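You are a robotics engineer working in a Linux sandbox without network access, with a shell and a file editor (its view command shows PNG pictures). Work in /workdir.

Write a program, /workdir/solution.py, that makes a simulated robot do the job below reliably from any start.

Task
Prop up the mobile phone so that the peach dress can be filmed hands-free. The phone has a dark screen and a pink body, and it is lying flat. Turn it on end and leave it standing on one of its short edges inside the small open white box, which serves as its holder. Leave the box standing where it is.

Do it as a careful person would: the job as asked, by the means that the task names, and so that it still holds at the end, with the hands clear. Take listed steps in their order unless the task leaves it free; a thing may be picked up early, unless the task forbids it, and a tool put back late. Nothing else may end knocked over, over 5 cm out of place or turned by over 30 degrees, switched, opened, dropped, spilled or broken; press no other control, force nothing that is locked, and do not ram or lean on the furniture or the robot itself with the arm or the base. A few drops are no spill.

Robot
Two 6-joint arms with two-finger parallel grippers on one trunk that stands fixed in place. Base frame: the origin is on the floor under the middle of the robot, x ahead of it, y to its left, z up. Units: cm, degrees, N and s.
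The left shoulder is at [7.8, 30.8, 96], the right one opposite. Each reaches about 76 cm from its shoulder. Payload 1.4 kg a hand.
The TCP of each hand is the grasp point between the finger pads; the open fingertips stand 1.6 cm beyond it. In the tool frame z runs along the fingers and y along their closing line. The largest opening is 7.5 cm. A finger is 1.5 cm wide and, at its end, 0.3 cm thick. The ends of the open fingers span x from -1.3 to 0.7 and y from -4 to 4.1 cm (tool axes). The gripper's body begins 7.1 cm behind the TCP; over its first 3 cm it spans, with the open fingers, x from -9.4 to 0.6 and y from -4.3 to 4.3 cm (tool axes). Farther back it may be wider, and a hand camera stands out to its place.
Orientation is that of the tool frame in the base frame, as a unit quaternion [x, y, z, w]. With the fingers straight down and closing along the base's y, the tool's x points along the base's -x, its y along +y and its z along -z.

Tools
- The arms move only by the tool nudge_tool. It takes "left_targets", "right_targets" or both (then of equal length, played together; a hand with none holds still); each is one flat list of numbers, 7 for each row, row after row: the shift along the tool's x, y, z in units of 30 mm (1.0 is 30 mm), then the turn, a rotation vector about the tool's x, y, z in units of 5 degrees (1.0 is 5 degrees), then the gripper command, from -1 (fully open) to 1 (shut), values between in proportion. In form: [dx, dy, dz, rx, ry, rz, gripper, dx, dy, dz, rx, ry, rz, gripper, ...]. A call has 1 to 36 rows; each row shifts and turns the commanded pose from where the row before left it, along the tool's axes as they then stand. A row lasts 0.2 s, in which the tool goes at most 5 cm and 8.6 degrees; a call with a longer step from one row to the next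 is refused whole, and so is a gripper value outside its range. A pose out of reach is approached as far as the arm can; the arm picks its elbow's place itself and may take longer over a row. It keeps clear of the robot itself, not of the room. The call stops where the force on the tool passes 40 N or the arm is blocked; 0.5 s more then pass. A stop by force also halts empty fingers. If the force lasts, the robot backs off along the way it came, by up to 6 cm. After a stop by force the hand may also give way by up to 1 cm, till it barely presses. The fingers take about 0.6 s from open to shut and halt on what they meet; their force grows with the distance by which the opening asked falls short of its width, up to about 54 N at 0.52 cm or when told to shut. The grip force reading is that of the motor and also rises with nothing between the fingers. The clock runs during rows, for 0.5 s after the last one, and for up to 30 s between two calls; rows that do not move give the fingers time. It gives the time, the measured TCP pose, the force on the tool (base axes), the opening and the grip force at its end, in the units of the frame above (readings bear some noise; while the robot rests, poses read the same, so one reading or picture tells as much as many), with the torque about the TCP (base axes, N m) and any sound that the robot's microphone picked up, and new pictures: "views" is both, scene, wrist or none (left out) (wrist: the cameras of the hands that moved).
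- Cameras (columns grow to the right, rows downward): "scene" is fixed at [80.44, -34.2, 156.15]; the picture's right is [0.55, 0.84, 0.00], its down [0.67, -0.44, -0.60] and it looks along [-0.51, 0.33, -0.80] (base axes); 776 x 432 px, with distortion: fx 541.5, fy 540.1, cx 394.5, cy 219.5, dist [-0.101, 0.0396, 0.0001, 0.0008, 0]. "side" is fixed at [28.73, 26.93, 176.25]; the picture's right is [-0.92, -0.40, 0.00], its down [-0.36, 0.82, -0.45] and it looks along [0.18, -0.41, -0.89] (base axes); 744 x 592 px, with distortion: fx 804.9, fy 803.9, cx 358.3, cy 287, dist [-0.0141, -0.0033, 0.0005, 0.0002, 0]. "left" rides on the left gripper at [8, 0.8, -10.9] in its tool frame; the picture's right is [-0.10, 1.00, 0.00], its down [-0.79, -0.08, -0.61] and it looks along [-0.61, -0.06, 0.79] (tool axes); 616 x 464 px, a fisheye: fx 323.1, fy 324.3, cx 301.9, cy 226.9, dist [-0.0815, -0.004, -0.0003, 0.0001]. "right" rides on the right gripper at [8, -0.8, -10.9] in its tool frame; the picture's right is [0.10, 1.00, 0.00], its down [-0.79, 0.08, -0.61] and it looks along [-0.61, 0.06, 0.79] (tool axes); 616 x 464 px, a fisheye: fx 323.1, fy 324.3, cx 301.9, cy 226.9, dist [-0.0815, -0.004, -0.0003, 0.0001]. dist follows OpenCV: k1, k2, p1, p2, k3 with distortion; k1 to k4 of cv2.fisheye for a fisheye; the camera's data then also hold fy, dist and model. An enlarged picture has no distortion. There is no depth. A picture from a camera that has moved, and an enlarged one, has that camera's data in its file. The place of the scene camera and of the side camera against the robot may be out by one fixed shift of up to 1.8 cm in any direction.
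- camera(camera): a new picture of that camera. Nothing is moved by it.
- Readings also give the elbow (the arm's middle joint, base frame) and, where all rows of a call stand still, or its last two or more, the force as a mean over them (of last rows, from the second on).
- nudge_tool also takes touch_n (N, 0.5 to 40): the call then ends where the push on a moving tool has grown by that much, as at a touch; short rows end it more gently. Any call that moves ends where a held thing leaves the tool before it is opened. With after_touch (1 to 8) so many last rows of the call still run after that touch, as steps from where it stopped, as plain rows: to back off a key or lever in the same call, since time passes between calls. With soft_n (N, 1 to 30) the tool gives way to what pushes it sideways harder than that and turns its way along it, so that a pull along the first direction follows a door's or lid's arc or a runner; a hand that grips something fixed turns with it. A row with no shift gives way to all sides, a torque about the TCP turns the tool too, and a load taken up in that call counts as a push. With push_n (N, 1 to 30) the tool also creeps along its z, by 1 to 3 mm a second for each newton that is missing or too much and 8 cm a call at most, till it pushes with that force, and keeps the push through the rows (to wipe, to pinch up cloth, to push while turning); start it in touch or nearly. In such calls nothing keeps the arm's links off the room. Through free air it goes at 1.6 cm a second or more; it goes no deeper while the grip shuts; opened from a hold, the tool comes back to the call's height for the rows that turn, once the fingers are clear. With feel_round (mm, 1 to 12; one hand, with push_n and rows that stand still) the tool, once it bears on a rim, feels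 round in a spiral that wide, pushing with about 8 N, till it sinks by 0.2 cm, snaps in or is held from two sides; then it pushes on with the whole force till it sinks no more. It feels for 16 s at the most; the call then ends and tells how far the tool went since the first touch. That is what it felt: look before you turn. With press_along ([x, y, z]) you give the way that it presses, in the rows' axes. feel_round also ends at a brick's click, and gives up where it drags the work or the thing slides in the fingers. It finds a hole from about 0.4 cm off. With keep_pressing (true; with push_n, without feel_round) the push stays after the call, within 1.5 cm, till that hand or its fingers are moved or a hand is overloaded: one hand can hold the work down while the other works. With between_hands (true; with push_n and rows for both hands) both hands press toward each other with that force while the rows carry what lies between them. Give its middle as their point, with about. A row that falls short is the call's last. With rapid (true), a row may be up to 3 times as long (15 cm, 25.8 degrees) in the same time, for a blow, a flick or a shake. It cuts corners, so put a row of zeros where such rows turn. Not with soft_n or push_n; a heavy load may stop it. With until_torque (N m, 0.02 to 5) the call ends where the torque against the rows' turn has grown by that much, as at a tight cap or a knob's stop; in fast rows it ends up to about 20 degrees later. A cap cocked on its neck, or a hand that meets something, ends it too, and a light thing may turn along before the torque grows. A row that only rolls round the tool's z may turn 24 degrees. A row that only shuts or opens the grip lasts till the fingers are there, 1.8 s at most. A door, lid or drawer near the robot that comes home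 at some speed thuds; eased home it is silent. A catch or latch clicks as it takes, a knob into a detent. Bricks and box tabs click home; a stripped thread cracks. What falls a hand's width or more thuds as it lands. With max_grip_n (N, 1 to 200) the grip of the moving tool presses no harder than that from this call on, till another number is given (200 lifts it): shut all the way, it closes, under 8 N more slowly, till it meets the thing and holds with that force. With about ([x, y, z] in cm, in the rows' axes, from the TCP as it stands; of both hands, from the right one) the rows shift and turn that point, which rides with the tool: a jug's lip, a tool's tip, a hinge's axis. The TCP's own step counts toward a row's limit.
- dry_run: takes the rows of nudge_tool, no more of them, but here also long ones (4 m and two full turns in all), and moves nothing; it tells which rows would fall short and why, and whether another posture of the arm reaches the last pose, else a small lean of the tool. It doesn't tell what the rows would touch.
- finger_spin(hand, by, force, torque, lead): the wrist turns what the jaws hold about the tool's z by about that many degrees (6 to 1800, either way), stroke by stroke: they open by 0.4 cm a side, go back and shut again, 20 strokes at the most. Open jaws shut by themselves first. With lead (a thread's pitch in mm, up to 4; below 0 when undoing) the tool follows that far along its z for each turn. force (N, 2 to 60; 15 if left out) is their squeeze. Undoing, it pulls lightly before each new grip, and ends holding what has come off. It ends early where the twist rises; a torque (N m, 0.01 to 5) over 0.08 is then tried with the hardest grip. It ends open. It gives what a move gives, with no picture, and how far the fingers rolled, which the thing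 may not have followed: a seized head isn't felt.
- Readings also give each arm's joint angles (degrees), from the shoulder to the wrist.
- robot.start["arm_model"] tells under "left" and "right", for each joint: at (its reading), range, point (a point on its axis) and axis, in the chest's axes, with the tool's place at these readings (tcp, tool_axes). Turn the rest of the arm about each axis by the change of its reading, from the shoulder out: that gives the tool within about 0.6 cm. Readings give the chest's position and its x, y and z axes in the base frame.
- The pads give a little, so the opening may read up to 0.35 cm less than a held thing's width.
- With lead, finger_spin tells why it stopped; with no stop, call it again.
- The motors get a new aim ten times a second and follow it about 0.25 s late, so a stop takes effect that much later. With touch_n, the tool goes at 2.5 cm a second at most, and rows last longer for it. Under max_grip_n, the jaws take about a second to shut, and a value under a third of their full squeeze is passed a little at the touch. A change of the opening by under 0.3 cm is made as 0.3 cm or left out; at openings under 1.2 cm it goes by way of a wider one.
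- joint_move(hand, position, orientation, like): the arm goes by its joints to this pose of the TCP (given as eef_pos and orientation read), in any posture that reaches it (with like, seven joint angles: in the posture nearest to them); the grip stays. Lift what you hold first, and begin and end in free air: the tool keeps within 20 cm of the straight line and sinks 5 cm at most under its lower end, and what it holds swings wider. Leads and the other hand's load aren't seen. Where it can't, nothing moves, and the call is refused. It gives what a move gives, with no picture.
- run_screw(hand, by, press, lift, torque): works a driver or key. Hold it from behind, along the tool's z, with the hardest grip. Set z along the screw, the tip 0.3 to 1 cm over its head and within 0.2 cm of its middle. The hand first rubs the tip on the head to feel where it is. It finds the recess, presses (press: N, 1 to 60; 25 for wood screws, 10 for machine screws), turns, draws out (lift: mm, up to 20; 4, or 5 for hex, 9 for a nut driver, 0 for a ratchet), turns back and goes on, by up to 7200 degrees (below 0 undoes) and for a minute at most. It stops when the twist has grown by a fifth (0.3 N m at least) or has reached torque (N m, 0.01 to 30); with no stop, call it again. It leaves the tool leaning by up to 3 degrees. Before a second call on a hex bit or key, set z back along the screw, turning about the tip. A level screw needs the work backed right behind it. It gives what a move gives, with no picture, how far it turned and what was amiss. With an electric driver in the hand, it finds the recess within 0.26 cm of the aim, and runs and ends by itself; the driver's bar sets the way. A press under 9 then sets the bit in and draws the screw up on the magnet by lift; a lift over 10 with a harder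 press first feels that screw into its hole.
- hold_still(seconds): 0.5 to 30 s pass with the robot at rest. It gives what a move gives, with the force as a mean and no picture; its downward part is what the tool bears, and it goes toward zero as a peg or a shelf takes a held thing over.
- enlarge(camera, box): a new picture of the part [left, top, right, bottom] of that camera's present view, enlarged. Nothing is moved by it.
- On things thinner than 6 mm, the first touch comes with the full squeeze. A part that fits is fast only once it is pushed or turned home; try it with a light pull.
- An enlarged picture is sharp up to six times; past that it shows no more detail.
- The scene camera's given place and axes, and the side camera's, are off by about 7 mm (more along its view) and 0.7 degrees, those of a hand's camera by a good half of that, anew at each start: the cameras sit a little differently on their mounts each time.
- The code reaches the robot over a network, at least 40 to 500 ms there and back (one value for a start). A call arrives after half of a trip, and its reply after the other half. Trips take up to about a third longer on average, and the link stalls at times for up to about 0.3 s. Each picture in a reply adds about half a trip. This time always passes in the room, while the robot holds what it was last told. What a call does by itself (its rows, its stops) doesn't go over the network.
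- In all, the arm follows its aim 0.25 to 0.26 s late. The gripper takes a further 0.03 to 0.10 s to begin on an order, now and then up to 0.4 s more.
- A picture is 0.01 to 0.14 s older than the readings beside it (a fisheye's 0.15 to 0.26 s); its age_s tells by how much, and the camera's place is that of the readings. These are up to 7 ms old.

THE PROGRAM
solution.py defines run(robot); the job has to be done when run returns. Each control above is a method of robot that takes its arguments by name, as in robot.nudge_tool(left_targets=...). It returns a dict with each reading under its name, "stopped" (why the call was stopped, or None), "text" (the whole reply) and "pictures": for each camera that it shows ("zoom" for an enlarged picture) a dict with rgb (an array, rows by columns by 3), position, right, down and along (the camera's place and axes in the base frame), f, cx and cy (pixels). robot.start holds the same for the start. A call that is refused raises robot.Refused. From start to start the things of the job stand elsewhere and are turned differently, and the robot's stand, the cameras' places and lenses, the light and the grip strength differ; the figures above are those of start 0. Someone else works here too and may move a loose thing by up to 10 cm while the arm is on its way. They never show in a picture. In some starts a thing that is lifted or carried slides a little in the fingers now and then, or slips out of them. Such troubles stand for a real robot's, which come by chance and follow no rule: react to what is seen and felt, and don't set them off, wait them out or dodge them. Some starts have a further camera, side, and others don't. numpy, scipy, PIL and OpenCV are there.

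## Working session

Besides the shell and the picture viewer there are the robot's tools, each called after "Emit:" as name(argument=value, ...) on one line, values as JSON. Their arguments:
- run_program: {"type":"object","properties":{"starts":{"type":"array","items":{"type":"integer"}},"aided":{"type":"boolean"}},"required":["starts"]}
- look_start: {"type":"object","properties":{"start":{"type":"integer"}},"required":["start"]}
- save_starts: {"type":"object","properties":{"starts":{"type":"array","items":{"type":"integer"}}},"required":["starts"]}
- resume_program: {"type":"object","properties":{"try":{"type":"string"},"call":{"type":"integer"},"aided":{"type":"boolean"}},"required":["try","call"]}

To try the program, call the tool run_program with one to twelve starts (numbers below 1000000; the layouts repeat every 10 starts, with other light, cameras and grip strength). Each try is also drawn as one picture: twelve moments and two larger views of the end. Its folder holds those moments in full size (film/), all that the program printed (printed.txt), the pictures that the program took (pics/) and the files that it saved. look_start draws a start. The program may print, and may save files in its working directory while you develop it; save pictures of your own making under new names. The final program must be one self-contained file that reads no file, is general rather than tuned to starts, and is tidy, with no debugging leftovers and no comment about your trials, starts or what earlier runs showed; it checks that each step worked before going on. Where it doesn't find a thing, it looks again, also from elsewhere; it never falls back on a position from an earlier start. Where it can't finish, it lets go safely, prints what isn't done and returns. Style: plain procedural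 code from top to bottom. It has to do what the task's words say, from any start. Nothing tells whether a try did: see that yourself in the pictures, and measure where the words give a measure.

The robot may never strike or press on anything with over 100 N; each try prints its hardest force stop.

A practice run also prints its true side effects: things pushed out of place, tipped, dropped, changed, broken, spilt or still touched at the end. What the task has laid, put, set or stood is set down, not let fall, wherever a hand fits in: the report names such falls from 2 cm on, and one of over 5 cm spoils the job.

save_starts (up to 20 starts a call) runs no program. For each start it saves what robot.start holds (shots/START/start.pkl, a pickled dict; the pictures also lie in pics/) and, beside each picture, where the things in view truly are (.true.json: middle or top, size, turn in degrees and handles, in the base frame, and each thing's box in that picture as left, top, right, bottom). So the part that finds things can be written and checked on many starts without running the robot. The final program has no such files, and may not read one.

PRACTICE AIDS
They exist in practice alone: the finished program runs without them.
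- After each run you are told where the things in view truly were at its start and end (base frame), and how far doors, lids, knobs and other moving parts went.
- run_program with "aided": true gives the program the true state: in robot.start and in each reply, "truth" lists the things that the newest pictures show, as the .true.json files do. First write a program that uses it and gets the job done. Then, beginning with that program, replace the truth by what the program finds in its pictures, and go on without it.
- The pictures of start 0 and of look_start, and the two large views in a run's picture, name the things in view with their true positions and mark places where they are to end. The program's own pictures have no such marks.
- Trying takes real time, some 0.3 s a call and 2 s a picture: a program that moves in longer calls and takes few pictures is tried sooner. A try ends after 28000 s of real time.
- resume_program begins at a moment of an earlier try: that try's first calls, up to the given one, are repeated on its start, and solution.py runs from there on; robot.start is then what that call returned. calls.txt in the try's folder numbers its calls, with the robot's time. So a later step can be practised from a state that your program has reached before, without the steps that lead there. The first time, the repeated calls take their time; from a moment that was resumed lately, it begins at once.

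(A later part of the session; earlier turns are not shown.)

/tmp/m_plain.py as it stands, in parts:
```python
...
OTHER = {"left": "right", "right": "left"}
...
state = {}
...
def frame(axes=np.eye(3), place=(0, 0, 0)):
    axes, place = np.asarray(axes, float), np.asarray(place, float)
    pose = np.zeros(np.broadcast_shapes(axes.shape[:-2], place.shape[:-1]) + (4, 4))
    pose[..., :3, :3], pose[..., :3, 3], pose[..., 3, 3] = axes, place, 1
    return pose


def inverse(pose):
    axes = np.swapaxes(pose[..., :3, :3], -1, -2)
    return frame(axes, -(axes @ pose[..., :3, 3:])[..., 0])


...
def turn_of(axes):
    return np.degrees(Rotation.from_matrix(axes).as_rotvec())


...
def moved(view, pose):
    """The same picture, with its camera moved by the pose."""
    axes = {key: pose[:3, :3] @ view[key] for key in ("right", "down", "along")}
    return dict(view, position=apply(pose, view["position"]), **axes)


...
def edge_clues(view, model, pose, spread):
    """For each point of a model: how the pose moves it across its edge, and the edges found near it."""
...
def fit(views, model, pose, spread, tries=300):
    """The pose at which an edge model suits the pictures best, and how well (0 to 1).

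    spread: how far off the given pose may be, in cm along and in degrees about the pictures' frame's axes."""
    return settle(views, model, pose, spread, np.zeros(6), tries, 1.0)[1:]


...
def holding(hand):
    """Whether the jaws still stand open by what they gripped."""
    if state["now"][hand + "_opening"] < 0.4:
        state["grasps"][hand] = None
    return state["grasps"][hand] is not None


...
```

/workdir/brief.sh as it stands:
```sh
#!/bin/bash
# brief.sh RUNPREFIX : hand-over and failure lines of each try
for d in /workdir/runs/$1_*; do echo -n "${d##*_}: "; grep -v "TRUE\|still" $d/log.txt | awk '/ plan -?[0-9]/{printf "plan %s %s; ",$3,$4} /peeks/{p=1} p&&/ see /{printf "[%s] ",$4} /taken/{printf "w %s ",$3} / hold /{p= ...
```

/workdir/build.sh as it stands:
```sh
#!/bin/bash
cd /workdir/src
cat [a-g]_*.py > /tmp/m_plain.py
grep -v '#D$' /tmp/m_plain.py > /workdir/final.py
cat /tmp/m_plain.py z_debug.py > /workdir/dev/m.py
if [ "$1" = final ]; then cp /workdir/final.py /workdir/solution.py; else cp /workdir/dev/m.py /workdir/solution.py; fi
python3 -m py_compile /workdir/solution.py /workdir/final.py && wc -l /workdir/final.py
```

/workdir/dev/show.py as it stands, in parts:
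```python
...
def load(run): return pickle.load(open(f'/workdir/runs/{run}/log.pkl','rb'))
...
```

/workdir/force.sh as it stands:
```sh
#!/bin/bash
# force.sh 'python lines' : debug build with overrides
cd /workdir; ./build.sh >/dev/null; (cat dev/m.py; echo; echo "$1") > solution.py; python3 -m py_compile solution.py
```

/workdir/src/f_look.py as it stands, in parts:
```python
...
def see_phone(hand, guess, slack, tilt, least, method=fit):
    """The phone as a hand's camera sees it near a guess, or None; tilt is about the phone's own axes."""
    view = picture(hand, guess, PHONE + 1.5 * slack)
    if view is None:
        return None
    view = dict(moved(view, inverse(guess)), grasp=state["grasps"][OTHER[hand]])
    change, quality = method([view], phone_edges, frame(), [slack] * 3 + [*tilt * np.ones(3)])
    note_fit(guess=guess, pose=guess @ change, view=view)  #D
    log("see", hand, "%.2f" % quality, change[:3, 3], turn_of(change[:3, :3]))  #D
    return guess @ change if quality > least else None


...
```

```bash
cd /workdir; cat src/g_task.py src/z_debug.py
```

```text
# ---------------------------------------------------------------- the steps

TIPS = np.array([[x, y, 1.6] for y in (-OPEN / 2, OPEN / 2) for x in (-0.7, 0.45)])


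def fingertips(lying, pose):
    """The near finger's gap to the lying phone, and the heights of the near and the far tip over its upper face."""
    tips = apply(inverse(lying) @ pose, TIPS).reshape(2, 2, 3)
    near, far = sorted((finger[finger[:, 2].argmin()] - 0.45 * Z for finger in tips), key=lambda tip: tip[1])
    return -PHONE[1] - near[1] + max(-near[2] - 0.95, 0) * (far[2] - near[2]) / OPEN, near[2], far[2]


def straddling(lying, grasp, roll, finger, height, gap):
    """The rolled grasp with one tip (1 near, 2 far) at this height and the near finger at this gap."""
    pose = lying @ frame(turn(roll * X)) @ grasp
    pose = shifted(pose, (height - fingertips(lying, pose)[finger]) * lying[:3, 2])
    return shifted(pose, (fingertips(lying, pose)[0] - gap) * lying[:3, 1])


def straddle(hand, phone, grasp):
    """Bring the barely wider jaws round the phone. Gives the phone as last seen, or None if that failed.

    The near finger goes down beside it and closes up to its edge, which leads the far finger past the other."""
    half_turn, normal = outward(hand, phone), phone[:3, 2]
    lean, roll = slant(), best_roll(hand, phone, grasp)[1]
    log("roll", best_roll(hand, phone, grasp))  #D
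    beside, past, home = (-1.5, (lean, 2, -0.9), 1.9 - 0.04 * roll) if state["raised"] else (-0.75, (3, 2, -0.7), 1.0)
    grasp, left = half_turn @ grasp, dict(aim=5, lower=4, push=5, pass_edge=3, sink=2)
    while phone is not None:
        lying, pose, force = phone @ half_turn, tool(hand), state["now"][hand + "_wrist_force"][2]
        gap, near, far = fingertips(lying, pose)
        log(" tips", np.array([gap, near, far]), "along %.2f" % (inverse(lying) @ pose @ inverse(grasp))[0, 3], "spare %.0f" % joints(hand, pose)[1], state["now"][hand + "_wrist_force"])  #D
        if near < 0.4 and gap < -0.3 or far < -0.1 and gap > 0.6 or force > 12:
            return None
        if angle_between(phone[:3, 2], normal) > 5:
            return phone if max(near, far) < -0.9 else None
        if far < -0.45:
            step, goals = "sink", [straddling(lying, grasp, roll, 2, -home, 0.05)]
            square = np.linalg.norm(turn_of((inverse(pose) @ goals[0])[:3, :3])) < 3
            if (far < 0.45 - home and square, far < -0.75, far < -0.55)[2 - left[step]]:
                return phone
        elif near < beside + 0.45 and gap > 0.1 and left["pass_edge"] == 3:
            step, goals = "push", [shifted(pose, min(gap + 0.25, 1.4) * lying[:3, 1] + max(0.55 - far, 0) * lying[:3, 2])]
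        elif near < beside + 0.45:
            step, goals = "pass_edge", [straddling(lying, grasp, *past, -0.1)]
        else:
            step, goals = "aim", [straddling(lying, grasp, lean, 1, height, 1.1) for height in (min(near, 2.8), 1.0)]
            miss = inverse(pose) @ goals[1]
            if near < -0.3 or gap > 0.65 and np.linalg.norm(miss[:3, 3]) < 1.1 and np.linalg.norm(turn_of(miss[:3, :3])) < 3:
                step, goals = "lower", [straddling(lying, grasp, lean, 1, beside, np.clip(gap, 0.3, 1.0))]
            elif near < 1:
                goals = [shifted(pose, (1.5 - near) * lying[:3, 2]), goals[1]]
        left[step] -= 1
        if left[step] < 0 or not follow(hand, goals, pace=0.5 if near < 2 else 1.2):
            return None
        phone = see_phone(hand, phone, 0.7, (3, 0.7, 2), 0.17)
    return None


def pick(hand, phone, grasp):
    """Take the lying phone by its width and lift it."""
    park(OTHER[hand])
    set_jaws(hand, OPEN)
    if not travel(hand, over(hand, rolled(hand, phone, grasp, slant()))):
        return False
    check_mount(hand)
    for _ in range(3):
        phone = see_phone(hand, phone, 2.2, 4, 0.3, fit_widely)
        grasp = None if phone is None else best_pick(phone, [hand], grasp)[2]
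        if grasp is None:
            break
        log("plan", grasp[:3, 3], grasp[:3, 0])  #D
        between = straddle(hand, phone, grasp)
        if between is not None:
            width = set_jaws(hand, 0)
            log(" shut", width)  #D
            if width > 6.5:
                state["grasps"][hand], state["rest"] = inverse(between) @ tool(hand), between
                lifts = shifted(tool(hand), 6.5 * Z + np.arange(5)[:, None] * inward(hand, tool(hand)))
                follow(hand, [lifts[np.argmax(np.minimum(joints(hand, lifts)[1], 12))]], pace=0.7)
                return holding(hand)
            set_jaws(hand, OPEN)
        state["missed"].append(grasp)
        follow(hand, [backed(shifted(tool(hand), 2 * Z), 2), over(hand, rolled(hand, phone, grasp, slant()))], pace=1.0)
    return False


def held(hand):
    """The phone as the camera of the hand that holds it sees it, or None."""
    for slack, tilt, least in ((0.8, 6, 0.25), (2, 18, 0.2)) if holding(hand) else ():
        phone = see_phone(hand, tool(hand) @ inverse(state["grasps"][hand]), slack, tilt, least)
        if phone is not None:
            state["grasps"][hand] = inverse(phone) @ tool(hand)
            return phone
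    return None


def take(taker, phone, hold):
    """From a view of the phone in the other hand, go in and grip it by its faces; draw back if that misses."""
    state["jaws"][taker] = 1 - 2 * AJAR / OPEN
    if follow(taker, [phone @ backed(hold, 11), phone @ backed(hold, 6.5)], pace=1.5):
        phone = see_phone(taker, phone, 0.9, 2.5, 0.2)
        if phone is not None and follow(taker, [phone @ backed(hold, 4.5), phone @ hold], pace=0.8):
            width = set_jaws(taker, 3, 2, 1, 0)
            log("taken", width, state["now"][taker + "_wrist_force"])  #D
            state["grasps"][taker] = hold
            if 0.6 < width < 1.4 and held(taker) is not None and 3.6 < state["grasps"][taker][0, 3] < 7.2:
                log("hold", state["grasps"][taker][:3, 3])  #D
                return True
            state["grasps"][taker] = None
            set_jaws(taker, AJAR)
    follow(taker, [backed(tool(taker), 10)], pace=1.5)
    set_jaws(taker, OPEN)
    return False


def hand_over(giver):
    """Pass the phone to the other hand, which takes it by its faces at the camera end.

    The two arms read their poses differently, so the taker looks till it sees the phone where it expects it."""
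    taker = OTHER[giver]
    if held(giver) is None:
        return False
    grasp, holds = state["grasps"][giver], rank_holds(taker)
    meeting = best_meeting(giver, grasp, tool(giver), holds, meeting_places())[1]
    if meeting is None:
        return False
    merit, meeting, hold = best_meeting(giver, grasp, tool(giver), holds, np.r_[[meeting], meeting_places(meeting)])
    log("meeting %.1f" % merit, meeting[:3, 3], heading(-hold[:3, 2]).round(), hold[2, 1])  #D
    park(taker)
    if not travel(giver, meeting @ grasp):
        return False
    set_jaws(taker, OPEN)
    offset = frame()
    for choice in range(4):
        phone = held(giver)
        if phone is None:
            return False
        guess = offset @ phone
        travel(taker, rank_peeks(taker, guess, hold)[choice])
        check_mount(taker)
        seen = see_phone(taker, guess, 2.5, 7, 0.26, fit_widely) if holding(giver) else None
        if seen is None:
            continue
        offset = seen @ inverse(phone)
        if np.linalg.norm(seen[:3, 3] - guess[:3, 3]) < 2 and take(taker, seen, hold):
            state["grasps"][giver], away = None, -np.sign(grasp[2, 2]) * phone[:3, 2]
            set_jaws(giver, OPEN)
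            follow(giver, [backed(shifted(tool(giver), 3 * away), 1), backed(shifted(tool(giver), 6 * away), 5)], pace=1.0)
            return holding(taker)
    return False


def lower_into_box(hand, way, boxes):
    """Steer the phone down to the box's floor by how the cameras see it against the box. True if it got there."""
    box, grasp = state["box"], state["grasps"][hand]
    guess, spread, wanted = inverse(box) @ tool(hand) @ inverse(grasp), [2.2] * 3 + [5] * 3, HOVER
    for _ in range(12):
        views = views_at_box(boxes, guess[2, 3] + PHONE[0] + spread[2] + 0.5)
        if not holding(hand) or not views or wanted > INSIDE and OTHER[hand] not in views:
            return False
        phone, quality = fit(list(views.values()), phone_edges, guess, spread)
        log_rel(list(views.values()), guess, phone, quality, 0, 0)  #D
        if quality < 0.18:
            return False
        height, force = foot_height(phone), state["now"][hand + "_wrist_force"][2]
        goal = standing(way, height)
        miss = np.abs(apply(goal, -PHONE[0] * X) - apply(phone, -PHONE[0] * X))
        twist = np.linalg.norm(turn_of(goal[:3, :3] @ phone[:3, :3].T))
        log("  height %.1f" % height, "miss", miss, "%.1f" % twist, state["now"][hand + "_wrist_force"])  #D
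        if wanted < 0 and height < 1.7:
            return True
        if force > 9 or wanted < INSIDE and height > wanted + 2.5:
            return False
        if wanted > INSIDE:
            sure = np.linalg.norm(phone[:3, 3] - guess[:3, 3]) < 0.8
            aligned = sure and miss[0] < 0.8 and miss[1] < 0.35 and twist < 3 and height < INSIDE + 2.5
            heights = [INSIDE + 0.5, INSIDE - 2.5] if aligned else [HOVER, INSIDE + 1.5]
        else:
            heights = [max(height - 3.5, 1.5) if height > 2.7 else -0.3]
        start, wanted = tool(hand), heights[-1]
        place = shifted(box, apply(start, inverse(grasp)[:3, 3]) - apply(box, phone[:3, 3]))
        in_hand = inverse(place @ phone) @ start
        if not follow(hand, [place @ standing(way, height) @ in_hand for height in heights], pace=0.7):
            return False
        guess = inverse(place) @ tool(hand) @ inverse(in_hand)
        spread = [1.2, 1.2, 1.2, 3, 3, 3] if wanted > INSIDE else [0.5, 0.5, 0.15, 2, 2, 2]
    return False


def let_go(hand):
    """Open slowly, so that the phone settles, and less wide than the box's mouth; then take the hand away."""
    width = state["now"][hand + "_opening"] + 0.4
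    state["grasps"][hand] = None
    set_jaws(hand, *np.linspace(width, max(width, 3.3), 5).clip(0, OPEN))
    follow(hand, [backed(shifted(tool(hand), 2 * Z), 3), backed(shifted(tool(hand), 6 * Z), 7)], pace=1.0)
    park(hand)


def put(hand):
    """Stand the held phone in the box, while the other hand's camera watches, and let go."""
    idle, box, grasp = OTHER[hand], state["box"], state["grasps"][hand]
    merit, way = best_put(hand, grasp)
    log("put %.1f" % merit, way)  #D
    hover, down = (box @ standing(way, height) @ grasp for height in (HOVER, 0))
    hover = shifted(hover, 3 * Z + 3 * inward(hand, hover))
    if merit < -2 or not travel(idle, best_watch(idle, box[:3, 3] + 7 * Z, box[:3, 0], [tool(hand), hover, down])):
        return False
    boxes = {camera: state["boxes"][camera] for camera in state["fixed"] if camera in state["boxes"]}
    boxes[idle] = see_box(idle, box, 2) if travel(hand, hover) else None
    if boxes[idle] is None:
        return False
    boxes = {camera: pose @ frame(turn(180 * (pose[:3, 0] @ box[:3, 0] < 0) * Z)) for camera, pose in boxes.items()}
    done = lower_into_box(hand, way, boxes)
    if holding(hand) and not done:
        follow(hand, [shifted(tool(hand), (hover[2, 3] - tool(hand)[2, 3]) * Z)], pace=1.0)
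        return False
    state["floor"] = TABLE + 2 * PHONE[0] + 1
    let_go(hand)
    return done


def lay_down(hand):
    """Lower the held phone to where it lay, as flat as the arm allows, and let go."""
    ways = list(itertools.product((0, 15, 30, 45), (0, 180), (0, 180)))
    rest = frame(turn(heading(state["rest"][:3, 0]) * Z), state["rest"][:3, 3])
    poses = np.array([shifted(rest @ frame(turn(end * Z) @ turn(-pitch * Y) @ turn(face * X)),
                              PHONE[0] * np.sin(np.radians(pitch)) * Z) for pitch, end, face in ways]) @ state["grasps"][hand]
    pose = poses[np.argmax(np.minimum(ease(hand, poses, TABLE), 2) - [pitch / 15 + face / 360 for pitch, _, face in ways])]
    log("lay down", ways[np.argmax(np.minimum(ease(hand, poses, TABLE), 2) - [pitch / 15 + face / 360 for pitch, _, face in ways])], ease(hand, pose, TABLE))  #D
    park(OTHER[hand])
    travel(hand, shifted(pose, 5 * Z + 2 * inward(hand, pose)))
    follow(hand, [shifted(pose, 2 * Z), shifted(pose, -0.5 * Z)], pace=0.5, touch_n=12)
    let_go(hand)


def begin(robot):
    pictures = robot.start["pictures"]
    state.clear()
    state.update(robot=robot, now=dict(robot.start), jaws={hand: -1 for hand in HANDS},
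                 grasps={hand: None for hand in HANDS}, mounts={hand: frame() for hand in HANDS},
                 fixed=[camera for camera in pictures if camera not in HANDS], boxes={}, box=frame(),
                 missed=[], floor=CLUTTER, front=46)
    state["gains"] = {camera: colour_gains(camera, view) for camera, view in pictures.items()}
    state["lenses"] = {camera: moved(view, inverse(tool(camera))) if camera in HANDS else view
                       for camera, view in pictures.items()}
    state["dress"] = find_dress([dict(view, rgb=view["rgb"] * state["gains"][camera])
                                 for camera, view in pictures.items()])


def run(robot):
    begin(robot)
    worked, setbacks, in_a_row = False, 0, 0
    while setbacks < SETBACKS:
        phone = survey(in_doubt=not worked)
        holder = next((hand for hand in HANDS if holding(hand)), None)
        if phone is None:
            worked, setbacks, trouble = False, setbacks + 3, "the box or the phone is not in sight"
        elif not isinstance(phone, str):
            if "rest" not in state:
                state["front"] = max(phone[0, 3] - 8, 44)
            merit, hand, grasp = best_pick(phone, HANDS)
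            if hand is None:
                worked, setbacks, trouble = False, setbacks + 3, "the phone lies where neither hand can take it"
            else:
                log("plan", "%.1f" % merit, hand, grasp[:3, 3], grasp[:3, 0])  #D
                worked, trouble = pick(hand, phone, grasp), "the phone could not be picked up"
        elif phone == "standing":
            for hand in HANDS:
                park(hand)
            print("The phone stands in the box.")
            return
        elif holder is None:
            worked, trouble = False, "the phone slipped out of the fingers"
        elif leaves_foot_free(state["grasps"][holder]):
            worked, trouble = put(holder), "the phone could not be lowered into the box"
        else:
            worked, trouble = hand_over(holder), "the phone could not be passed to the other hand"
        setbacks, in_a_row = setbacks + (not worked), 0 if worked else in_a_row + 1
        if not worked:
            log("FAILED", trouble)  #D
            print("failed at %.0f" % state["now"]["clock"])  #D
            for hand in HANDS:
                if not holding(hand):
                    park(hand)
                elif in_a_row >= 3 or setbacks >= SETBACKS:
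                    lay_down(hand)
    print("Not done: the phone does not stand in the box;", trouble + ".")


import pickle as _pickle, traceback as _tb
np.set_printoptions(precision=2, suppress=True, linewidth=200)
_LOG = []
_TRUE = {}


def log(*a):
    print("%5.1f" % state["now"]["clock"], *a, file=open("log.txt", "a"))


def log_rel(views, guess, phone, quality, slack, tilt):
    for v in views:
        v["entry"]["fits"].append(dict(pose=v["box"] @ phone, rel=phone, guess=guess, group=views[0]["entry"]["n"], slack=slack, tilt=tilt))
    t = {x["name"]: x for e in _LOG[-3:] for x in e["truth"] or [] if "centre" in x and len(x.get("size", [])) == 3}
    extra = ""
    if "phone" in t and "small gift box" in t:
        b = t["small gift box"]
        extra = "true %s tilt %s" % (np.abs(apply(inverse(frame(turn(b["yaw"] * Z), b["centre"])), t["phone"]["centre"])) * [np.sign(phone[0, 3]), np.sign(phone[1, 3]), 1], t["phone"].get("tilt"))
    log(" rel %.2f" % quality, "centre", phone[:3, 3], extra, "foot", apply(phone, -PHONE[0] * X), "up", phone[:3, 0], "moved", phone[:3, 3] - guess[:3, 3], turn_of(phone[:3, :3] @ guess[:3, :3].T))


def log_picture(camera, reply, key):
    _LOG.append(dict(cam=camera, pic=reply["pictures"][key], tools={h: tool(h) for h in HANDS}, mounts=dict(state["mounts"]),
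                     grasps=dict(state["grasps"]), box=state["box"], lenses={c: dict(v, rgb=v["rgb"][:, :, :0]) for c, v in state["lenses"].items()}, truth=reply.get("truth"), clock=state["now"]["clock"], n=len(_LOG)))
    for t in reply.get("truth") or []:
        if "centre" in t and len(t.get("size", [])) == 3 and t["name"] in ("phone", "small gift box", "glasses case"):
            v = (t["centre"], t.get("yaw"), t.get("tilt"))
            if t["name"] not in _TRUE or np.abs(np.subtract(_TRUE[t["name"]][0], v[0])).max() > 0.35:
                log("      TRUE", t["name"], *v)
                _TRUE[t["name"]] = v


def note_fit(view=None, **k):
    _LOG[-1].setdefault("fits", []).append(k)


_run = run


def run(robot):
    _LOG.clear(); _TRUE.clear()
    try:
        _run(robot)
    except Exception:
        print(_tb.format_exc()[-900:])
    _pickle.dump(_LOG, open("log.pkl", "wb"))
```

```bash
cd /workdir; ls runs | tail -8; cat lg.sh; cat dev/show.py; grep -v "TRUE\|still\| reg" runs/025_start26/log.txt | cut -c1-150 | sed -n 1,200p | grep -n -B6 -A8 "taken" | head -80
```

```text
023_start26
023_start34
023_start8
024_start24
025_start24
025_start26
025_start34
025_start44
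#!/bin/bash
# lg.sh run t0 t1 : compact log between two clock times
awk -v a=${2:-0} -v b=${3:-9999} '$1+0>=a && $1+0<=b' /workdir/runs/$1/log.txt | grep -v "${X:- reg}" | awk '/ see /{printf "[%s] ", $4; next} / box (scene|side)/{printf "{%s %s} ", $3, $4; next} {print}' | sed 's/np.float64//g; s/  */ /g' | cut -c1-${W:-150}
import sys,pickle
from m import *
from PIL import Image
def draw(view,model,pose,img,col):
    E=model(apply(inverse(pose),view['position']))
    P=apply(pose,E[:,:3])
    for u in project(view,P):
        cv2.circle(img,tuple(int(round(v)) for v in np.clip(u,-1e4,1e4)),2,col,-1)
def corrected(e):
    c=e['cam'];v=e['pic']
    if 'gains' in e: return dict(v,rgb=np.clip(v['rgb']*e['gains'],0,255).astype(np.uint8))
    return moved(v,e['tools'][c]@e['mounts'][c]@inverse(e['tools'][c])) if c in HANDS else v
def load(run): return pickle.load(open(f'/workdir/runs/{run}/log.pkl','rb'))
def montage(ims,cols,w,out='/workdir/v.png'):
    ims=[Image.fromarray(i) for i in ims]
    ims=[i.resize((w,int(i.height*w/i.width)),Image.LANCZOS) for i in ims]
    rows=[ims[i:i+cols] for i in range(0,len(ims),cols)]
    W=Image.new('RGB',(w*cols,sum(max(i.height for i in r) for r in rows)));y=0
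    for r in rows:
        for k,i in enumerate(r): W.paste(i,(k*w,y))
        y+=max(i.height for i in r)
    W.save(out)
if __name__=='__main__':
    ims=[]
    for a in sys.argv[3:]:
        run,idx=a.split(':');L=load(run)
        for i in idx.split(','):
            e=L[int(i)];v=corrected(e);img=v['rgb'].copy()
            for f in e.get('fits',[]):
                pv=moved(v,f['shift']) if 'shift' in f else v
                draw(pv,box_edges if f.get('box') else phone_edges,f['pose'],img,(255,0,0) if f.get('box') else (0,255,0))
            cv2.putText(img,'%s %d %s %.0fs'%(run[-8:],e['n'],e['cam'],e['clock']),(5,22),0,.8,(255,255,0),2)
            ims.append(img)
    montage(ims,int(sys.argv[1]),int(sys.argv[2]))
35- 49.7 see left 0.50 [-0.1   0.06  0.  ] [0.02 0.07 0.02]
36- 49.7 peeks [(-1.1, 20, 20), (-1.2, 20, 0), (-2.6, 28, 0)]
37- 49.7 travel right -0.3 0 6 8
38- 53.5 mount right 0.70 [0. 0. 0.] [ 0.03 -0.14  0.03]
39- 53.5 see right 0.30 [ 0.03 -0.09 -0.03] [-1.86  0.39 -0.42]
40- 57.2 see right 0.46 [ 0.01  0.53 -0.11] [ 0.17 -1.17  0.37]
41: 62.3 taken 1.06 [-3.4, -1.6, 1.2]
42- 62.3 see right 0.00 [0. 0. 0.] [0. 0. 0.]
43- 62.3 see right 0.00 [0. 0. 0.] [0. 0. 0.]
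44- 67.4 see left 0.51 [ 0.03 -0.03  0.22] [0.03 0.86 0.43]
45- 67.4 peeks [(-1.3, 20, 20), (-1.3, 20, 0), (-2.6, 28, 0)]
46- 67.4 travel right -0.4 3 6 10
47- 70.4 mount right 0.73 [ 0.   -0.01  0.03] [ 0.09 -0.01 -0.09]
48- 70.4 see right 0.27 [-0.4  -0.22 -0.44] [-1.53 -1.92  0.5 ]
49- 74.2 see right 0.36 [0.   0.47 0.26] [ 1.28 -0.01  0.25]
50: 79.2 taken 1.06 [-3.8, -2.0, 1.5]
51- 79.2 see right 0.00 [0. 0. 0.] [0. 0. 0.]
52- 79.2 see right 0.00 [0. 0. 0.] [0. 0. 0.]
53- 84.2 see left 0.50 [ 0.12 -0.06  0.16] [ 0.03  0.58 -0.04]
54- 84.2 peeks [(-1.3, 20, 0), (-1.4, 20, 20), (-2.6, 28, 20)]
55- 84.2 travel right -0.4 3 6 9
56- 87.0 mount right 0.72 [-0.04  0.01  0.05] [-0.03 -0.02  0.1 ]
57- 87.0 see right 0.27 [-0.17 -0.18 -0.17] [ 0.04 -0.67  0.58]
58- 91.1 see right 0.35 [-0.06  0.25  0.21] [ 1.17 -0.77 -0.38]
59: 96.5 taken 1.06 [-6.7, -1.7, 2.1]
60- 96.5 see right 0.00 [0. 0. 0.] [0. 0. 0.]
61- 96.5 see right 0.00 [0. 0. 0.] [0. 0. 0.]
62-101.5 FAILED the phone could not be passed to the other hand
63-101.5 travel right -0.6 6 6 35
64-109.3 box scene 0.76 [ 49.11 -29.4   83.26] [ 0.15  0.59 26.41] [ 0.02  0.13 -0.07]
65-109.3 box side 0.74 [ 49.53 -29.6   84.08] [ 0.37 -0.14 26.35] [-0.16  0.1   0.29]
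66-109.3 see left 0.50 [ 0.08 -0.07  0.54] [0.35 2.23 0.82]
67-109.3 meeting -1.8 [53.53  8.6  92.46] 30.0 1.0
--
74-121.9 see left 0.45 [ 0.08 -0.04  0.01] [-0.03  0.   -0.19]
75-121.9 peeks [(-0.7, 20, 0), (-1.5, 20, 20), (-3.0, 28, 20)]
76-121.9 travel right -0.3 0 6 7
77-125.5 mount right 0.71 [0.01 0.01 0.02] [-0.1  -0.05  0.16]
78-125.5 see right 0.37 [-0.64  0.04  0.87] [-0.36  2.06  1.22]
79-129.6 see right 0.45 [0.65 0.17 0.37] [0.17 1.22 0.61]
80:134.8 taken 1.06 [-1.5, -1.3, 2.1]
81-134.8 see right 0.36 [ 0.01  0.03 -0.16] [-0.15 -0.58  0.44]
82-134.8 hold [ 5.59 -0.07  0.1 ]
83-139.2 box scene 0.75 [ 49.13 -29.37  83.29] [ 0.2   0.59 26.36] [ 0.03  0.16 -0.03]
84-139.2 box side 0.73 [ 49.55 -29.62  84.06] [ 0.28 -0.16 26.37] [-0.19  0.13  0.39]
85-139.2 put 2.6 (180, 15)
86-139.2 travel left 0.9 10 12 35
87-148.9 travel right -0.5 10 0 50
88-160.3 box left 0.73 [ 48.48 -30.76  81.87] [ 1.99 -0.81 25.27] [-0.85 -1.26 -2.98]
```

```bash
cd /workdir/dev; python3 - <<'E'
from show import *
L=load('025_start26')
for e in L:
    if 56<e['clock']<63 or 134<e['clock']<135: print(e['n'],e['cam'],e['clock'])
E
```

```text
24 right 57.2
25 right 62.3
26 right 62.3
51 right 134.8
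```

```bash
cd /workdir/dev; python3 show.py 2 520 025_start26:24,25,26,51
```

```text
(no output)
```

View /workdir/v.png

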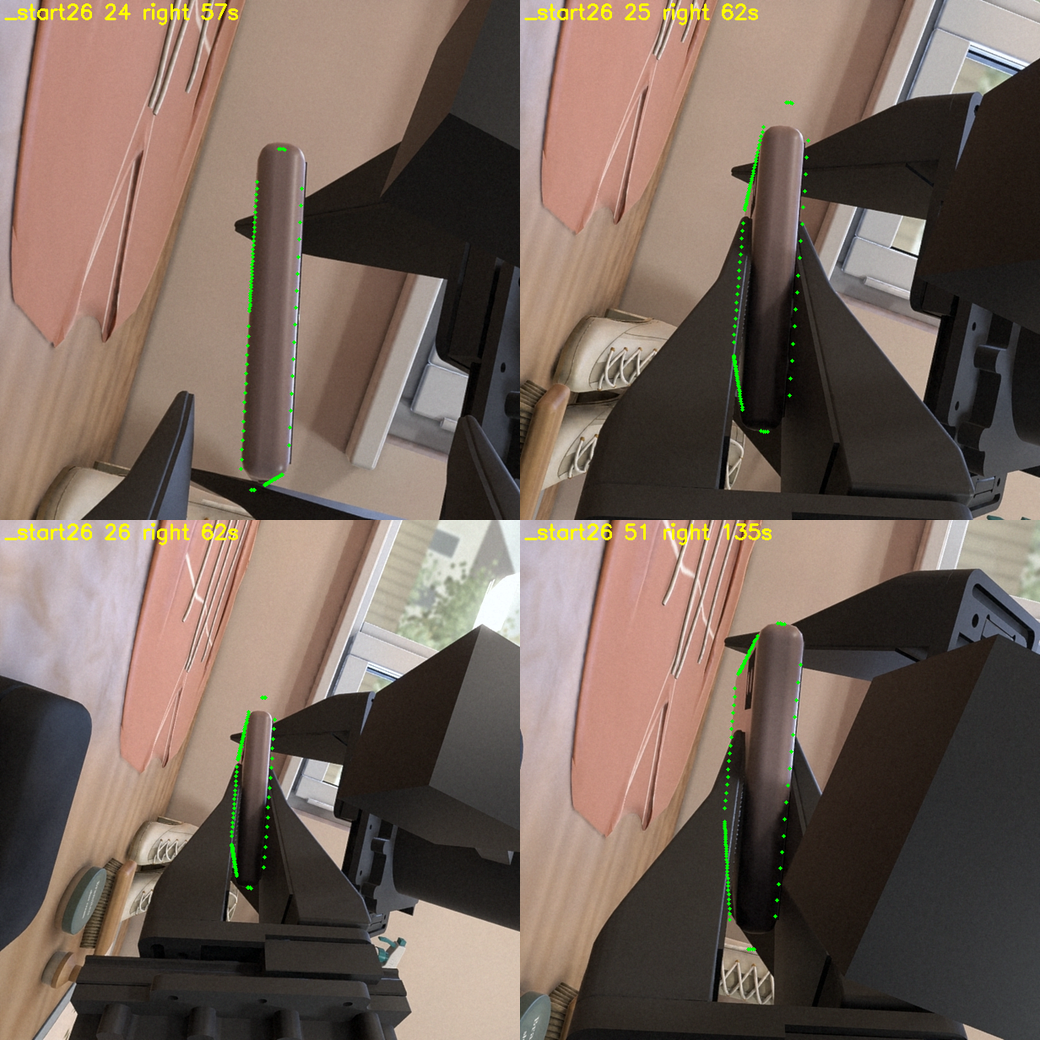

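```bash
cd /workdir/dev; python3 - <<'E'
from show import *
L=load('025_start26')
for e in L:
    if e['cam']=='right' and e['clock'] in (62.3,79.2,96.5,134.8) or (e['cam']=='right' and e['grasps']['right'] is not None and e['clock']<140):
        f=e['fits'][0]; g=f['guess']
        v=dict(e['pic']); v['rgb']=v['rgb']*e['gains']
        for mask in (e['grasps']['left'],None):
            view=dict(moved(v,inverse(g)),grasp=mask)
            n=len(edge_clues(view,phone_edges,frame(),np.array([.8]*3+[6]*3))[0])
            ch,q=fit([view],phone_edges,frame(),[.8]*3+[6]*3)
            print(e['n'],mask is not None,n,'%.2f'%q,ch[:3,3],turn_of(ch[:3,:3]))
E
```

```text
25 True 0 0.00 [0. 0. 0.] [0. 0. 0.]
25 False 108 0.28 [0.13 0.39 0.02] [-3.03  2.13  1.85]
26 True 0 0.00 [0. 0. 0.] [0. 0. 0.]
26 False 108 0.28 [-0.04  0.24  0.04] [-2.58  2.21  2.68]
31 True 0 0.00 [0. 0. 0.] [0. 0. 0.]
31 False 108 0.30 [0.01 0.33 0.03] [-3.3   2.2   2.14]
32 True 0 0.00 [0. 0. 0.] [0. 0. 0.]
32 False 108 0.28 [0.04 0.38 0.03] [-3.13  2.34  1.77]
37 True 0 0.00 [0. 0. 0.] [0. 0. 0.]
37 False 108 0.29 [-0.22  0.46  0.04] [-3.06  2.11  3.14]
38 True 0 0.00 [0. 0. 0.] [0. 0. 0.]
38 False 108 0.27 [-0.38  0.4   0.06] [-2.68  2.23  3.29]
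51 True 53 0.36 [ 0.01  0.03 -0.16] [-0.15 -0.58  0.44]
51 False 108 0.27 [0.09 0.02 0.12] [-2.83  2.51  0.67]
```

```bash
cd /workdir/dev; cat ed.py; python3 - <<'E'
from ed import *
import re
p='/workdir/src/f_look.py'
s=open(p).read()
s=s.replace('''    view = dict(moved(view, inverse(guess)), grasp=state["grasps"][OTHER[hand]])
''','''    view = dict(moved(view, inverse(guess)), grasp=None if holding(hand) else state["grasps"][OTHER[hand]])
''')
open(p,'w').write(s)
E
cd /workdir; ./build.sh; cp -r src /tmp/src_v16
```

```text
def sub(f,a,b):
    s=open('/workdir/src/'+f).read();assert s.count(a)==1,(f,a,s.count(a));open('/workdir/src/'+f,'w').write(s.replace(a,b))
def between(f,a,b,new):
    s=open('/workdir/src/'+f).read();i=s.index(a);j=s.index(b,i) if b else len(s);open('/workdir/src/'+f,'w').write(s[:i]+new+s[j:])
1182 /workdir/final.py
```

```bash
cd /workdir; cat dev/off1.py; cat dev/sweep.py; ls shots | tr '\n' ' '
```

```text
# offline survey + plan on saved starts (zoom emulated from the whole picture)
from m import *
import m,pickle,json,glob,time,sys,types
def fake_picture(camera,pose=None,half=None): return dict(ST['pictures'][camera],rgb=ST['pictures'][camera]['rgb']*state['gains'][camera])
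m.picture=fake_picture;m.note_fit=lambda **k:None;out=[]
m.log=lambda *a:out.append(' '.join(str(x) for x in a))
for s in range(int(sys.argv[1]),int(sys.argv[2])):
    ST=pickle.load(open(f'/workdir/shots/{s}/start.pkl','rb'));out.clear()
    begin(types.SimpleNamespace(start=ST))
    t=time.time();phone=survey(True);t1=time.time();state['front']=max(phone[0,3]-8,44);mer,h,g=best_pick(phone,HANDS)
    print(s,[o.split()[2] for o in out],len(state['dress']),state['box'][:2,3].round(1),phone[:3,3].round(1),heading(phone[:3,0]).round(),'%.1f'%mer,h,g[0,3],np.degrees(np.arcsin(-g[0,2])).round(),best_roll(h,phone,g)[1],'%.1f %.1f'%(t1-t,time.time()-t1))
from m import *
import m,sys
m.log=lambda *a:None
r=np.random.default_rng(int(sys.argv[1]))
for i in range(int(sys.argv[2])):
    dx,dy=r.choice([-5,0,5]),r.choice([-5,0,5])
    while True:
        b=np.array([r.uniform(44,56)+dx,r.uniform(-28,-6)+dy]);yaw=r.uniform(-30,30)+90*r.integers(2)
        box=frame(turn(yaw*Z),[*b,TABLE+BOX[2]]);phone=frame(turn(90*Z),[54+dx,6+dy,84.6])
        pts=apply(inverse(box),apply(phone,np.array([[-8,y,0] for y in np.linspace(-3.65,3.65,7)])))
        if np.linalg.norm(np.maximum(np.abs(pts[:,:2])-BOX[:2],0),axis=1).min()>1.0:break
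    state.update(box=box,front=max(phone[0,3]-8,44),raised=True,dress=np.array([[80+dx,40+dy,80.]]),floor=CLUTTER)
    mer,h,g=best_pick(phone,HANDS)
    if h is None: print('NONE',dx,dy,b.round(1),round(yaw));continue
    if leaves_foot_free(g): mm,pu=9,best_put(h,g)
    else:
        holds=rank_holds(OTHER[h]);mm,me,hold=best_meeting(h,g,phone@g,holds,meeting_places());pu=best_put(OTHER[h],hold)
    print('%.1f'%mer,dx,dy,'%.1f,%.1f'%tuple(b),round(yaw),h,g[0,3],np.degrees(np.arcsin(-g[0,2])).round(),g[1,1].round(),'roll %.1f %d'%best_roll(h,phone,g),'meet %.1f'%mm,'put %.1f'%pu[0],*pu[1],flush=True)
0 1 10 11 12 13 14 15 16 17 18 19 2 3 4 5 6 7 8 9 
```

```bash
cd /workdir/dev; python3 off1.py 0 10 2>&1 | cut -c1-200; sed 's/^for s in range/m.ALONGS=(4.8,)\nfor s in range/' off1.py | sed 's/^    print(s,/    if h is None: print(s,None); continue\n    print(s,/' > off1d.py; python3 off1d.py 0 10 2>&1 | cut -c1-200
```

```text
0 ['0.71', '0.57', '0.39', '0.40'] 544 [ 45.3 -25. ] [54.6  6.6 84.6] 90.0 -0.2 left -1.0 20.0 12 3.6 1.6
1 ['0.69', '0.72', '0.46', '0.49'] 603 [ 40.2 -20.5] [48.5  1.6 84.6] 90.0 0.7 left -1.0 10.0 12 3.5 1.5
2 ['0.66', '0.35', '0.44', '0.47'] 343 [ 44.1 -18.5] [52.4  5.4 84.6] 90.0 0.6 left -1.0 20.0 8 3.6 0.8
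3 ['0.74', '0.72', '0.46', '0.43'] 289 [53.3 -8.9] [55.2 11.3 84.6] 90.0 0.1 left -1.0 10.0 12 3.6 1.0
4 ['0.69', '0.27', '0.33'] 258 [54.9 -5.7] [59.6 11.2 84.6] 90.0 -2.1 left -1.0 38.0 15 3.6 0.8
5 ['0.74', '0.72', '0.39', '0.37'] 354 [47.6 -3.8] [54.1 10.1 84.6] 91.0 0.2 left -1.0 10.0 12 3.4 0.6
6 ['0.68', '0.67', '0.39', '0.41'] 775 [ 48.8 -29.7] [53.9  1.7 84.6] 90.0 -0.1 left -1.0 30.0 12 3.6 1.5
7 ['0.60', '0.42', '0.41'] 607 [ 51.8 -19.7] [51.8  5.2 84.6] 90.0 0.5 left -1.0 20.0 8 3.6 0.8
8 ['0.69', '0.73', '0.41', '0.41'] 678 [ 46.9 -21.4] [54.6  6.9 84.6] 91.0 0.0 left -1.0 20.0 12 3.5 1.7
9 ['0.66', '0.78', '0.44', '0.48'] 466 [ 46.8 -15.9] [47.9  1.7 84.6] 90.0 0.7 left -1.0 20.0 8 3.4 0.8
0 None
1 ['0.69', '0.72', '0.46', '0.49'] 603 [ 40.2 -20.5] [48.5  1.6 84.6] 90.0 -5.6 left 4.8 30.0 8 3.4 0.3
2 ['0.66', '0.35', '0.44', '0.47'] 343 [ 44.1 -18.5] [52.4  5.4 84.6] 90.0 -3.4 left 4.8 38.0 8 3.5 0.3
3 ['0.74', '0.72', '0.46', '0.43'] 289 [53.3 -8.9] [55.2 11.3 84.6] 90.0 -3.3 left 4.8 20.0 8 3.5 0.3
4 ['0.69', '0.27', '0.33'] 258 [54.9 -5.7] [59.6 11.2 84.6] 90.0 -3.6 left 4.8 20.0 15 3.4 0.2
5 ['0.74', '0.72', '0.39', '0.37'] 354 [47.6 -3.8] [54.1 10.1 84.6] 91.0 -2.3 left 4.8 30.0 8 3.3 0.2
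6 None
7 None
8 ['0.69', '0.73', '0.41', '0.41'] 678 [ 46.9 -21.4] [54.6  6.9 84.6] 91.0 -4.5 left 4.8 30.0 8 3.4 0.2
9 ['0.66', '0.78', '0.44', '0.48'] 466 [ 46.8 -15.9] [47.9  1.7 84.6] 90.0 -5.4 left 4.8 38.0 8 3.3 0.3
```

```bash
cd /workdir; ./force.sh 'ALONGS=(4.8,)'; tail -3 solution.py
```

```text
    _pickle.dump(_LOG, open("log.pkl", "wb"))

ALONGS=(4.8,)
```

Emit:
run_program(starts=[3,5,14,12], aided=true)

```text
start 3: the program ran to its end; ended at 86 s after 70 calls; force stops 0; side effects: none; picture: runs/026_start3/film.png
truly, at the start (base frame, cm): phone middle [54.0, 11.0, 84.6], turned -90.0 degrees; small gift box top [52.6, -9.2, 80.3], turned -81.0 degrees; small gift box middle [52.6, -9.2, 84.8], turned -81.0 degrees; glasses case lid middle [54.0, 11.0, 83.5], turned to -0.0 degrees (shut 0.0, open 105.0); record key middle [54.0, 5.2, 85.2], slid to -0.0 (shut 0.0, open 0.2); glasses case middle [54.0, 11.0, 81.0], turned -90.0 degrees; tape dispenser middle [52.0, -36.0, 83.6], turned -90.0 degrees; third bench drawer middle [60.8, -6.3, 67.3], slid to -0.0 (shut 0.0, open 34.0); polish dauber middle [72.0, -13.0, 83.7], turned -90.0 degrees
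truly, at the end (base frame, cm): phone middle [52.2, -8.1, 87.2], turned -78.0 degrees; tape dispenser middle [52.0, -36.0, 83.6], turned -90.0 degrees; small gift box middle [52.5, -9.0, 84.8], turned -78.0 degrees; glasses case lid middle [54.1, 11.0, 83.5], turned to -0.0 degrees (shut 0.0, open 105.0); glasses case middle [54.1, 11.0, 81.0], turned -90.0 degrees
truly, parts that move: glasses case lid turns from 0 (shut) to 105 (open) degrees: -0 at the start, -0 to -0 on the way, -0 at the end; record key slides from 0 (shut) to 2 (open) mm: -0 at the start, -0 to -0 on the way, -0 at the end; third bench drawer slides from 0 (shut) to 340 (open) mm: -0 at the start, -0 to -0 on the way, -0 at the end; second bench drawer slides from 0 (shut) to 340 (open) mm: 0 at the start, 0 to 0 on the way, 0 at the end
The phone stands in the box.

start 5: the program ran to its end; ended at 106 s after 68 calls; force stops 0; side effects: none; picture: runs/026_start5/film.png
truly, at the start (base frame, cm): phone middle [54.0, 11.0, 84.6], turned -90.0 degrees; small gift box top [47.6, -2.8, 80.3], turned 105.0 degrees; glasses case lid middle [54.0, 11.0, 83.5], turned to -0.0 degrees (shut 0.0, open 105.0); small gift box middle [47.6, -2.8, 84.8], turned 105.0 degrees; record key middle [54.0, 5.2, 85.2], slid to -0.0 (shut 0.0, open 0.2); glasses case middle [54.0, 11.0, 81.0], turned -90.0 degrees; tape dispenser middle [52.0, -36.0, 83.6], turned -90.0 degrees
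truly, at the end (base frame, cm): phone middle [48.2, -3.9, 87.8], turned 113.0 degrees; small gift box top [47.6, -2.8, 80.3], turned 105.0 degrees; tape dispenser middle [52.0, -36.0, 83.6], turned -90.0 degrees; glasses case lid middle [54.1, 11.0, 83.5], turned to -0.0 degrees (shut 0.0, open 105.0); glasses case middle [54.1, 11.0, 81.0], turned -90.0 degrees; small gift box middle [47.6, -2.8, 84.8], turned 105.0 degrees; record key middle [48.0, -3.3, 82.0], slid to -0.0 (shut 0.0, open 0.2)
truly, parts that move: glasses case lid turns from 0 (shut) to 105 (open) degrees: -0 at the start, -0 to -0 on the way, -0 at the end; record key slides from 0 (shut) to 2 (open) mm: -0 at the start, -0 to -0 on the way, -0 at the end; third bench drawer slides from 0 (shut) to 340 (open) mm: -0 at the start, -0 to -0 on the way, -0 at the end; second bench drawer slides from 0 (shut) to 340 (open) mm: 0 at the start, 0 to 0 on the way, 0 at the end
The phone stands in the box.

start 14: the program ran to its end; ended at 102 s after 70 calls; force stops 0; side effects: none; picture: runs/026_start14/film.png
truly, at the start (base frame, cm): phone middle [59.0, 11.0, 84.6], turned -90.0 degrees; small gift box top [52.8, -6.4, 80.3], turned 109.0 degrees; small gift box middle [52.8, -6.4, 84.8], turned 109.0 degrees; glasses case lid middle [59.0, 11.0, 83.5], turned to -0.0 degrees (shut 0.0, open 105.0); record key middle [59.0, 5.2, 85.2], slid to -0.0 (shut 0.0, open 0.2); glasses case middle [59.0, 11.0, 81.0], turned -90.0 degrees; tape dispenser middle [57.0, -36.0, 83.6], turned -90.0 degrees
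truly, at the end (base frame, cm): phone middle [53.2, -7.1, 87.8], turned 125.0 degrees; small gift box top [52.8, -6.7, 80.3], turned 111.0 degrees; tape dispenser middle [57.0, -36.0, 83.6], turned -90.0 degrees; small gift box middle [52.8, -6.7, 84.8], turned 111.0 degrees; record key middle [53.0, -6.6, 82.0], slid to -0.0 (shut 0.0, open 0.2)
truly, parts that move: glasses case lid turns from 0 (shut) to 105 (open) degrees: -0 at the start, -0 to -0 on the way, -0 at the end; record key slides from 0 (shut) to 2 (open) mm: -0 at the start, -0 to -0 on the way, -0 at the end; third bench drawer slides from 0 (shut) to 340 (open) mm: -0 at the start, -0 to -0 on the way, -0 at the end; second bench drawer slides from 0 (shut) to 340 (open) mm: 0 at the start, 0 to 0 on the way, 0 at the end
The phone stands in the box.

start 12: the program ran to its end; ended at 118 s after 83 calls; force stops 0; side effects: none; picture: runs/026_start12/film.png
truly, at the start (base frame, cm): phone middle [54.0, 6.0, 84.6], turned -90.0 degrees; small gift box top [44.9, -18.2, 80.3], turned -76.0 degrees; small gift box middle [44.9, -18.2, 84.8], turned -76.0 degrees; tape dispenser middle [52.0, -41.0, 83.6], turned -90.0 degrees; record key middle [54.0, 0.2, 85.2], slid to -0.0 (shut 0.0, open 0.2); glasses case lid middle [54.0, 6.0, 83.5], turned to -0.0 degrees (shut 0.0, open 105.0); glasses case middle [54.0, 6.0, 81.0], turned -90.0 degrees; polish dauber middle [72.0, -18.0, 83.7], turned -90.0 degrees; third bench drawer middle [60.8, -11.3, 67.3], slid to -0.0 (shut 0.0, open 34.0)
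truly, at the end (base frame, cm): phone middle [44.8, -16.9, 87.2], turned -79.0 degrees; small gift box top [44.7, -17.9, 80.3], turned -79.0 degrees; small gift box middle [44.7, -17.9, 84.8], turned -79.0 degrees; tape dispenser middle [52.0, -41.0, 83.6], turned -90.0 degrees
truly, parts that move: record key slides from 0 (shut) to 2 (open) mm: -0 at the start, -0 to -0 on the way, -0 at the end; glasses case lid turns from 0 (shut) to 105 (open) degrees: -0 at the start, -0 to -0 on the way, -0 at the end; third bench drawer slides from 0 (shut) to 340 (open) mm: -0 at the start, -0 to -0 on the way, -0 at the end; second bench drawer slides from 0 (shut) to 340 (open) mm: 0 at the start, 0 to 0 on the way, 0 at the end
The phone stands in the box.
```

View /workdir/runs/026_start5/film.png

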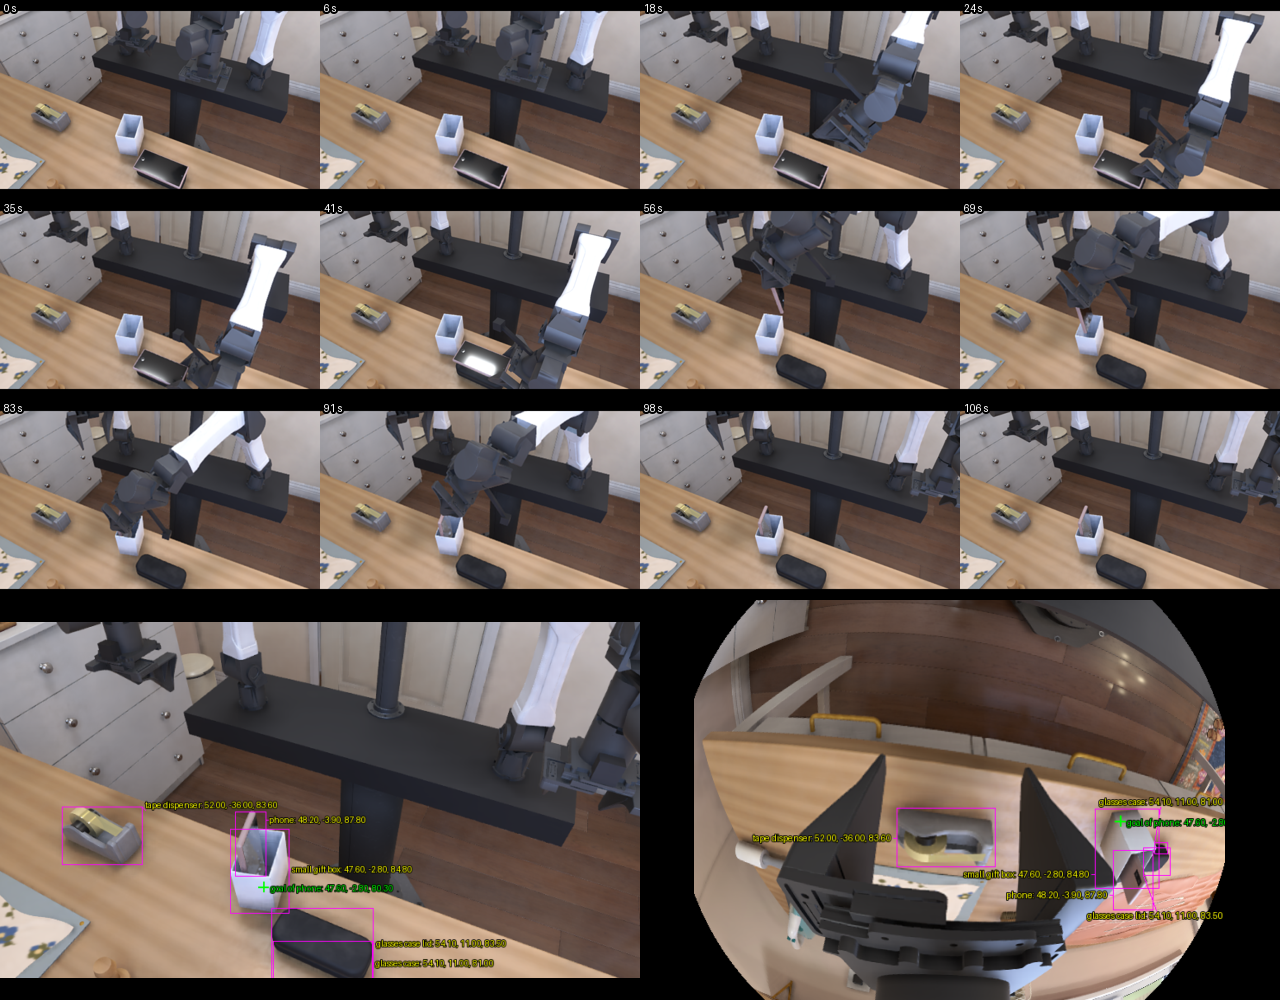

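```bash
cd /workdir; ./brief.sh 026
```

```text
start12: plan -3.3 left; put 0.6(12,-9); 
start14: plan -3.1 left; put 0.1(12,-4); 
start3: plan -3.3 left; put -0.2(12,-4); 
start5: plan -2.3 left; put 2.9(0,-4); 
```

```bash
cd /workdir/dev; sed 's/best_pick(phone,HANDS)/best_pick(phone,["right"])/' off1.py | sed 's/^    print(s,/    if h is None: print(s,None); continue\n    print(s,/' > off1r.py; python3 off1r.py 0 10 2>&1 | cut -c1-200; cd ..; ./force.sh '_bp=best_pick
def best_pick(phone,hands,like=None): return _bp(phone,["right"],like)'
```

```text
0 None
1 ['0.69', '0.72', '0.46', '0.49'] 603 [ 40.2 -20.5] [48.5  1.6 84.6] 90.0 0.4 right -3.0 -10.0 12 3.5 0.3
2 ['0.66', '0.35', '0.44', '0.47'] 343 [ 44.1 -18.5] [52.4  5.4 84.6] 90.0 -1.2 right -3.0 -30.0 12 3.6 0.3
3 None
4 None
5 ['0.74', '0.72', '0.39', '0.37'] 354 [47.6 -3.8] [54.1 10.1 84.6] 91.0 -4.0 right -3.0 -44.0 8 3.4 0.2
6 None
7 None
8 ['0.69', '0.73', '0.41', '0.41'] 678 [ 46.9 -21.4] [54.6  6.9 84.6] 91.0 -3.0 right -3.0 -38.0 15 3.5 0.3
9 ['0.66', '0.78', '0.44', '0.48'] 466 [ 46.8 -15.9] [47.9  1.7 84.6] 90.0 -0.9 right -3.0 -10.0 8 3.5 0.3
```

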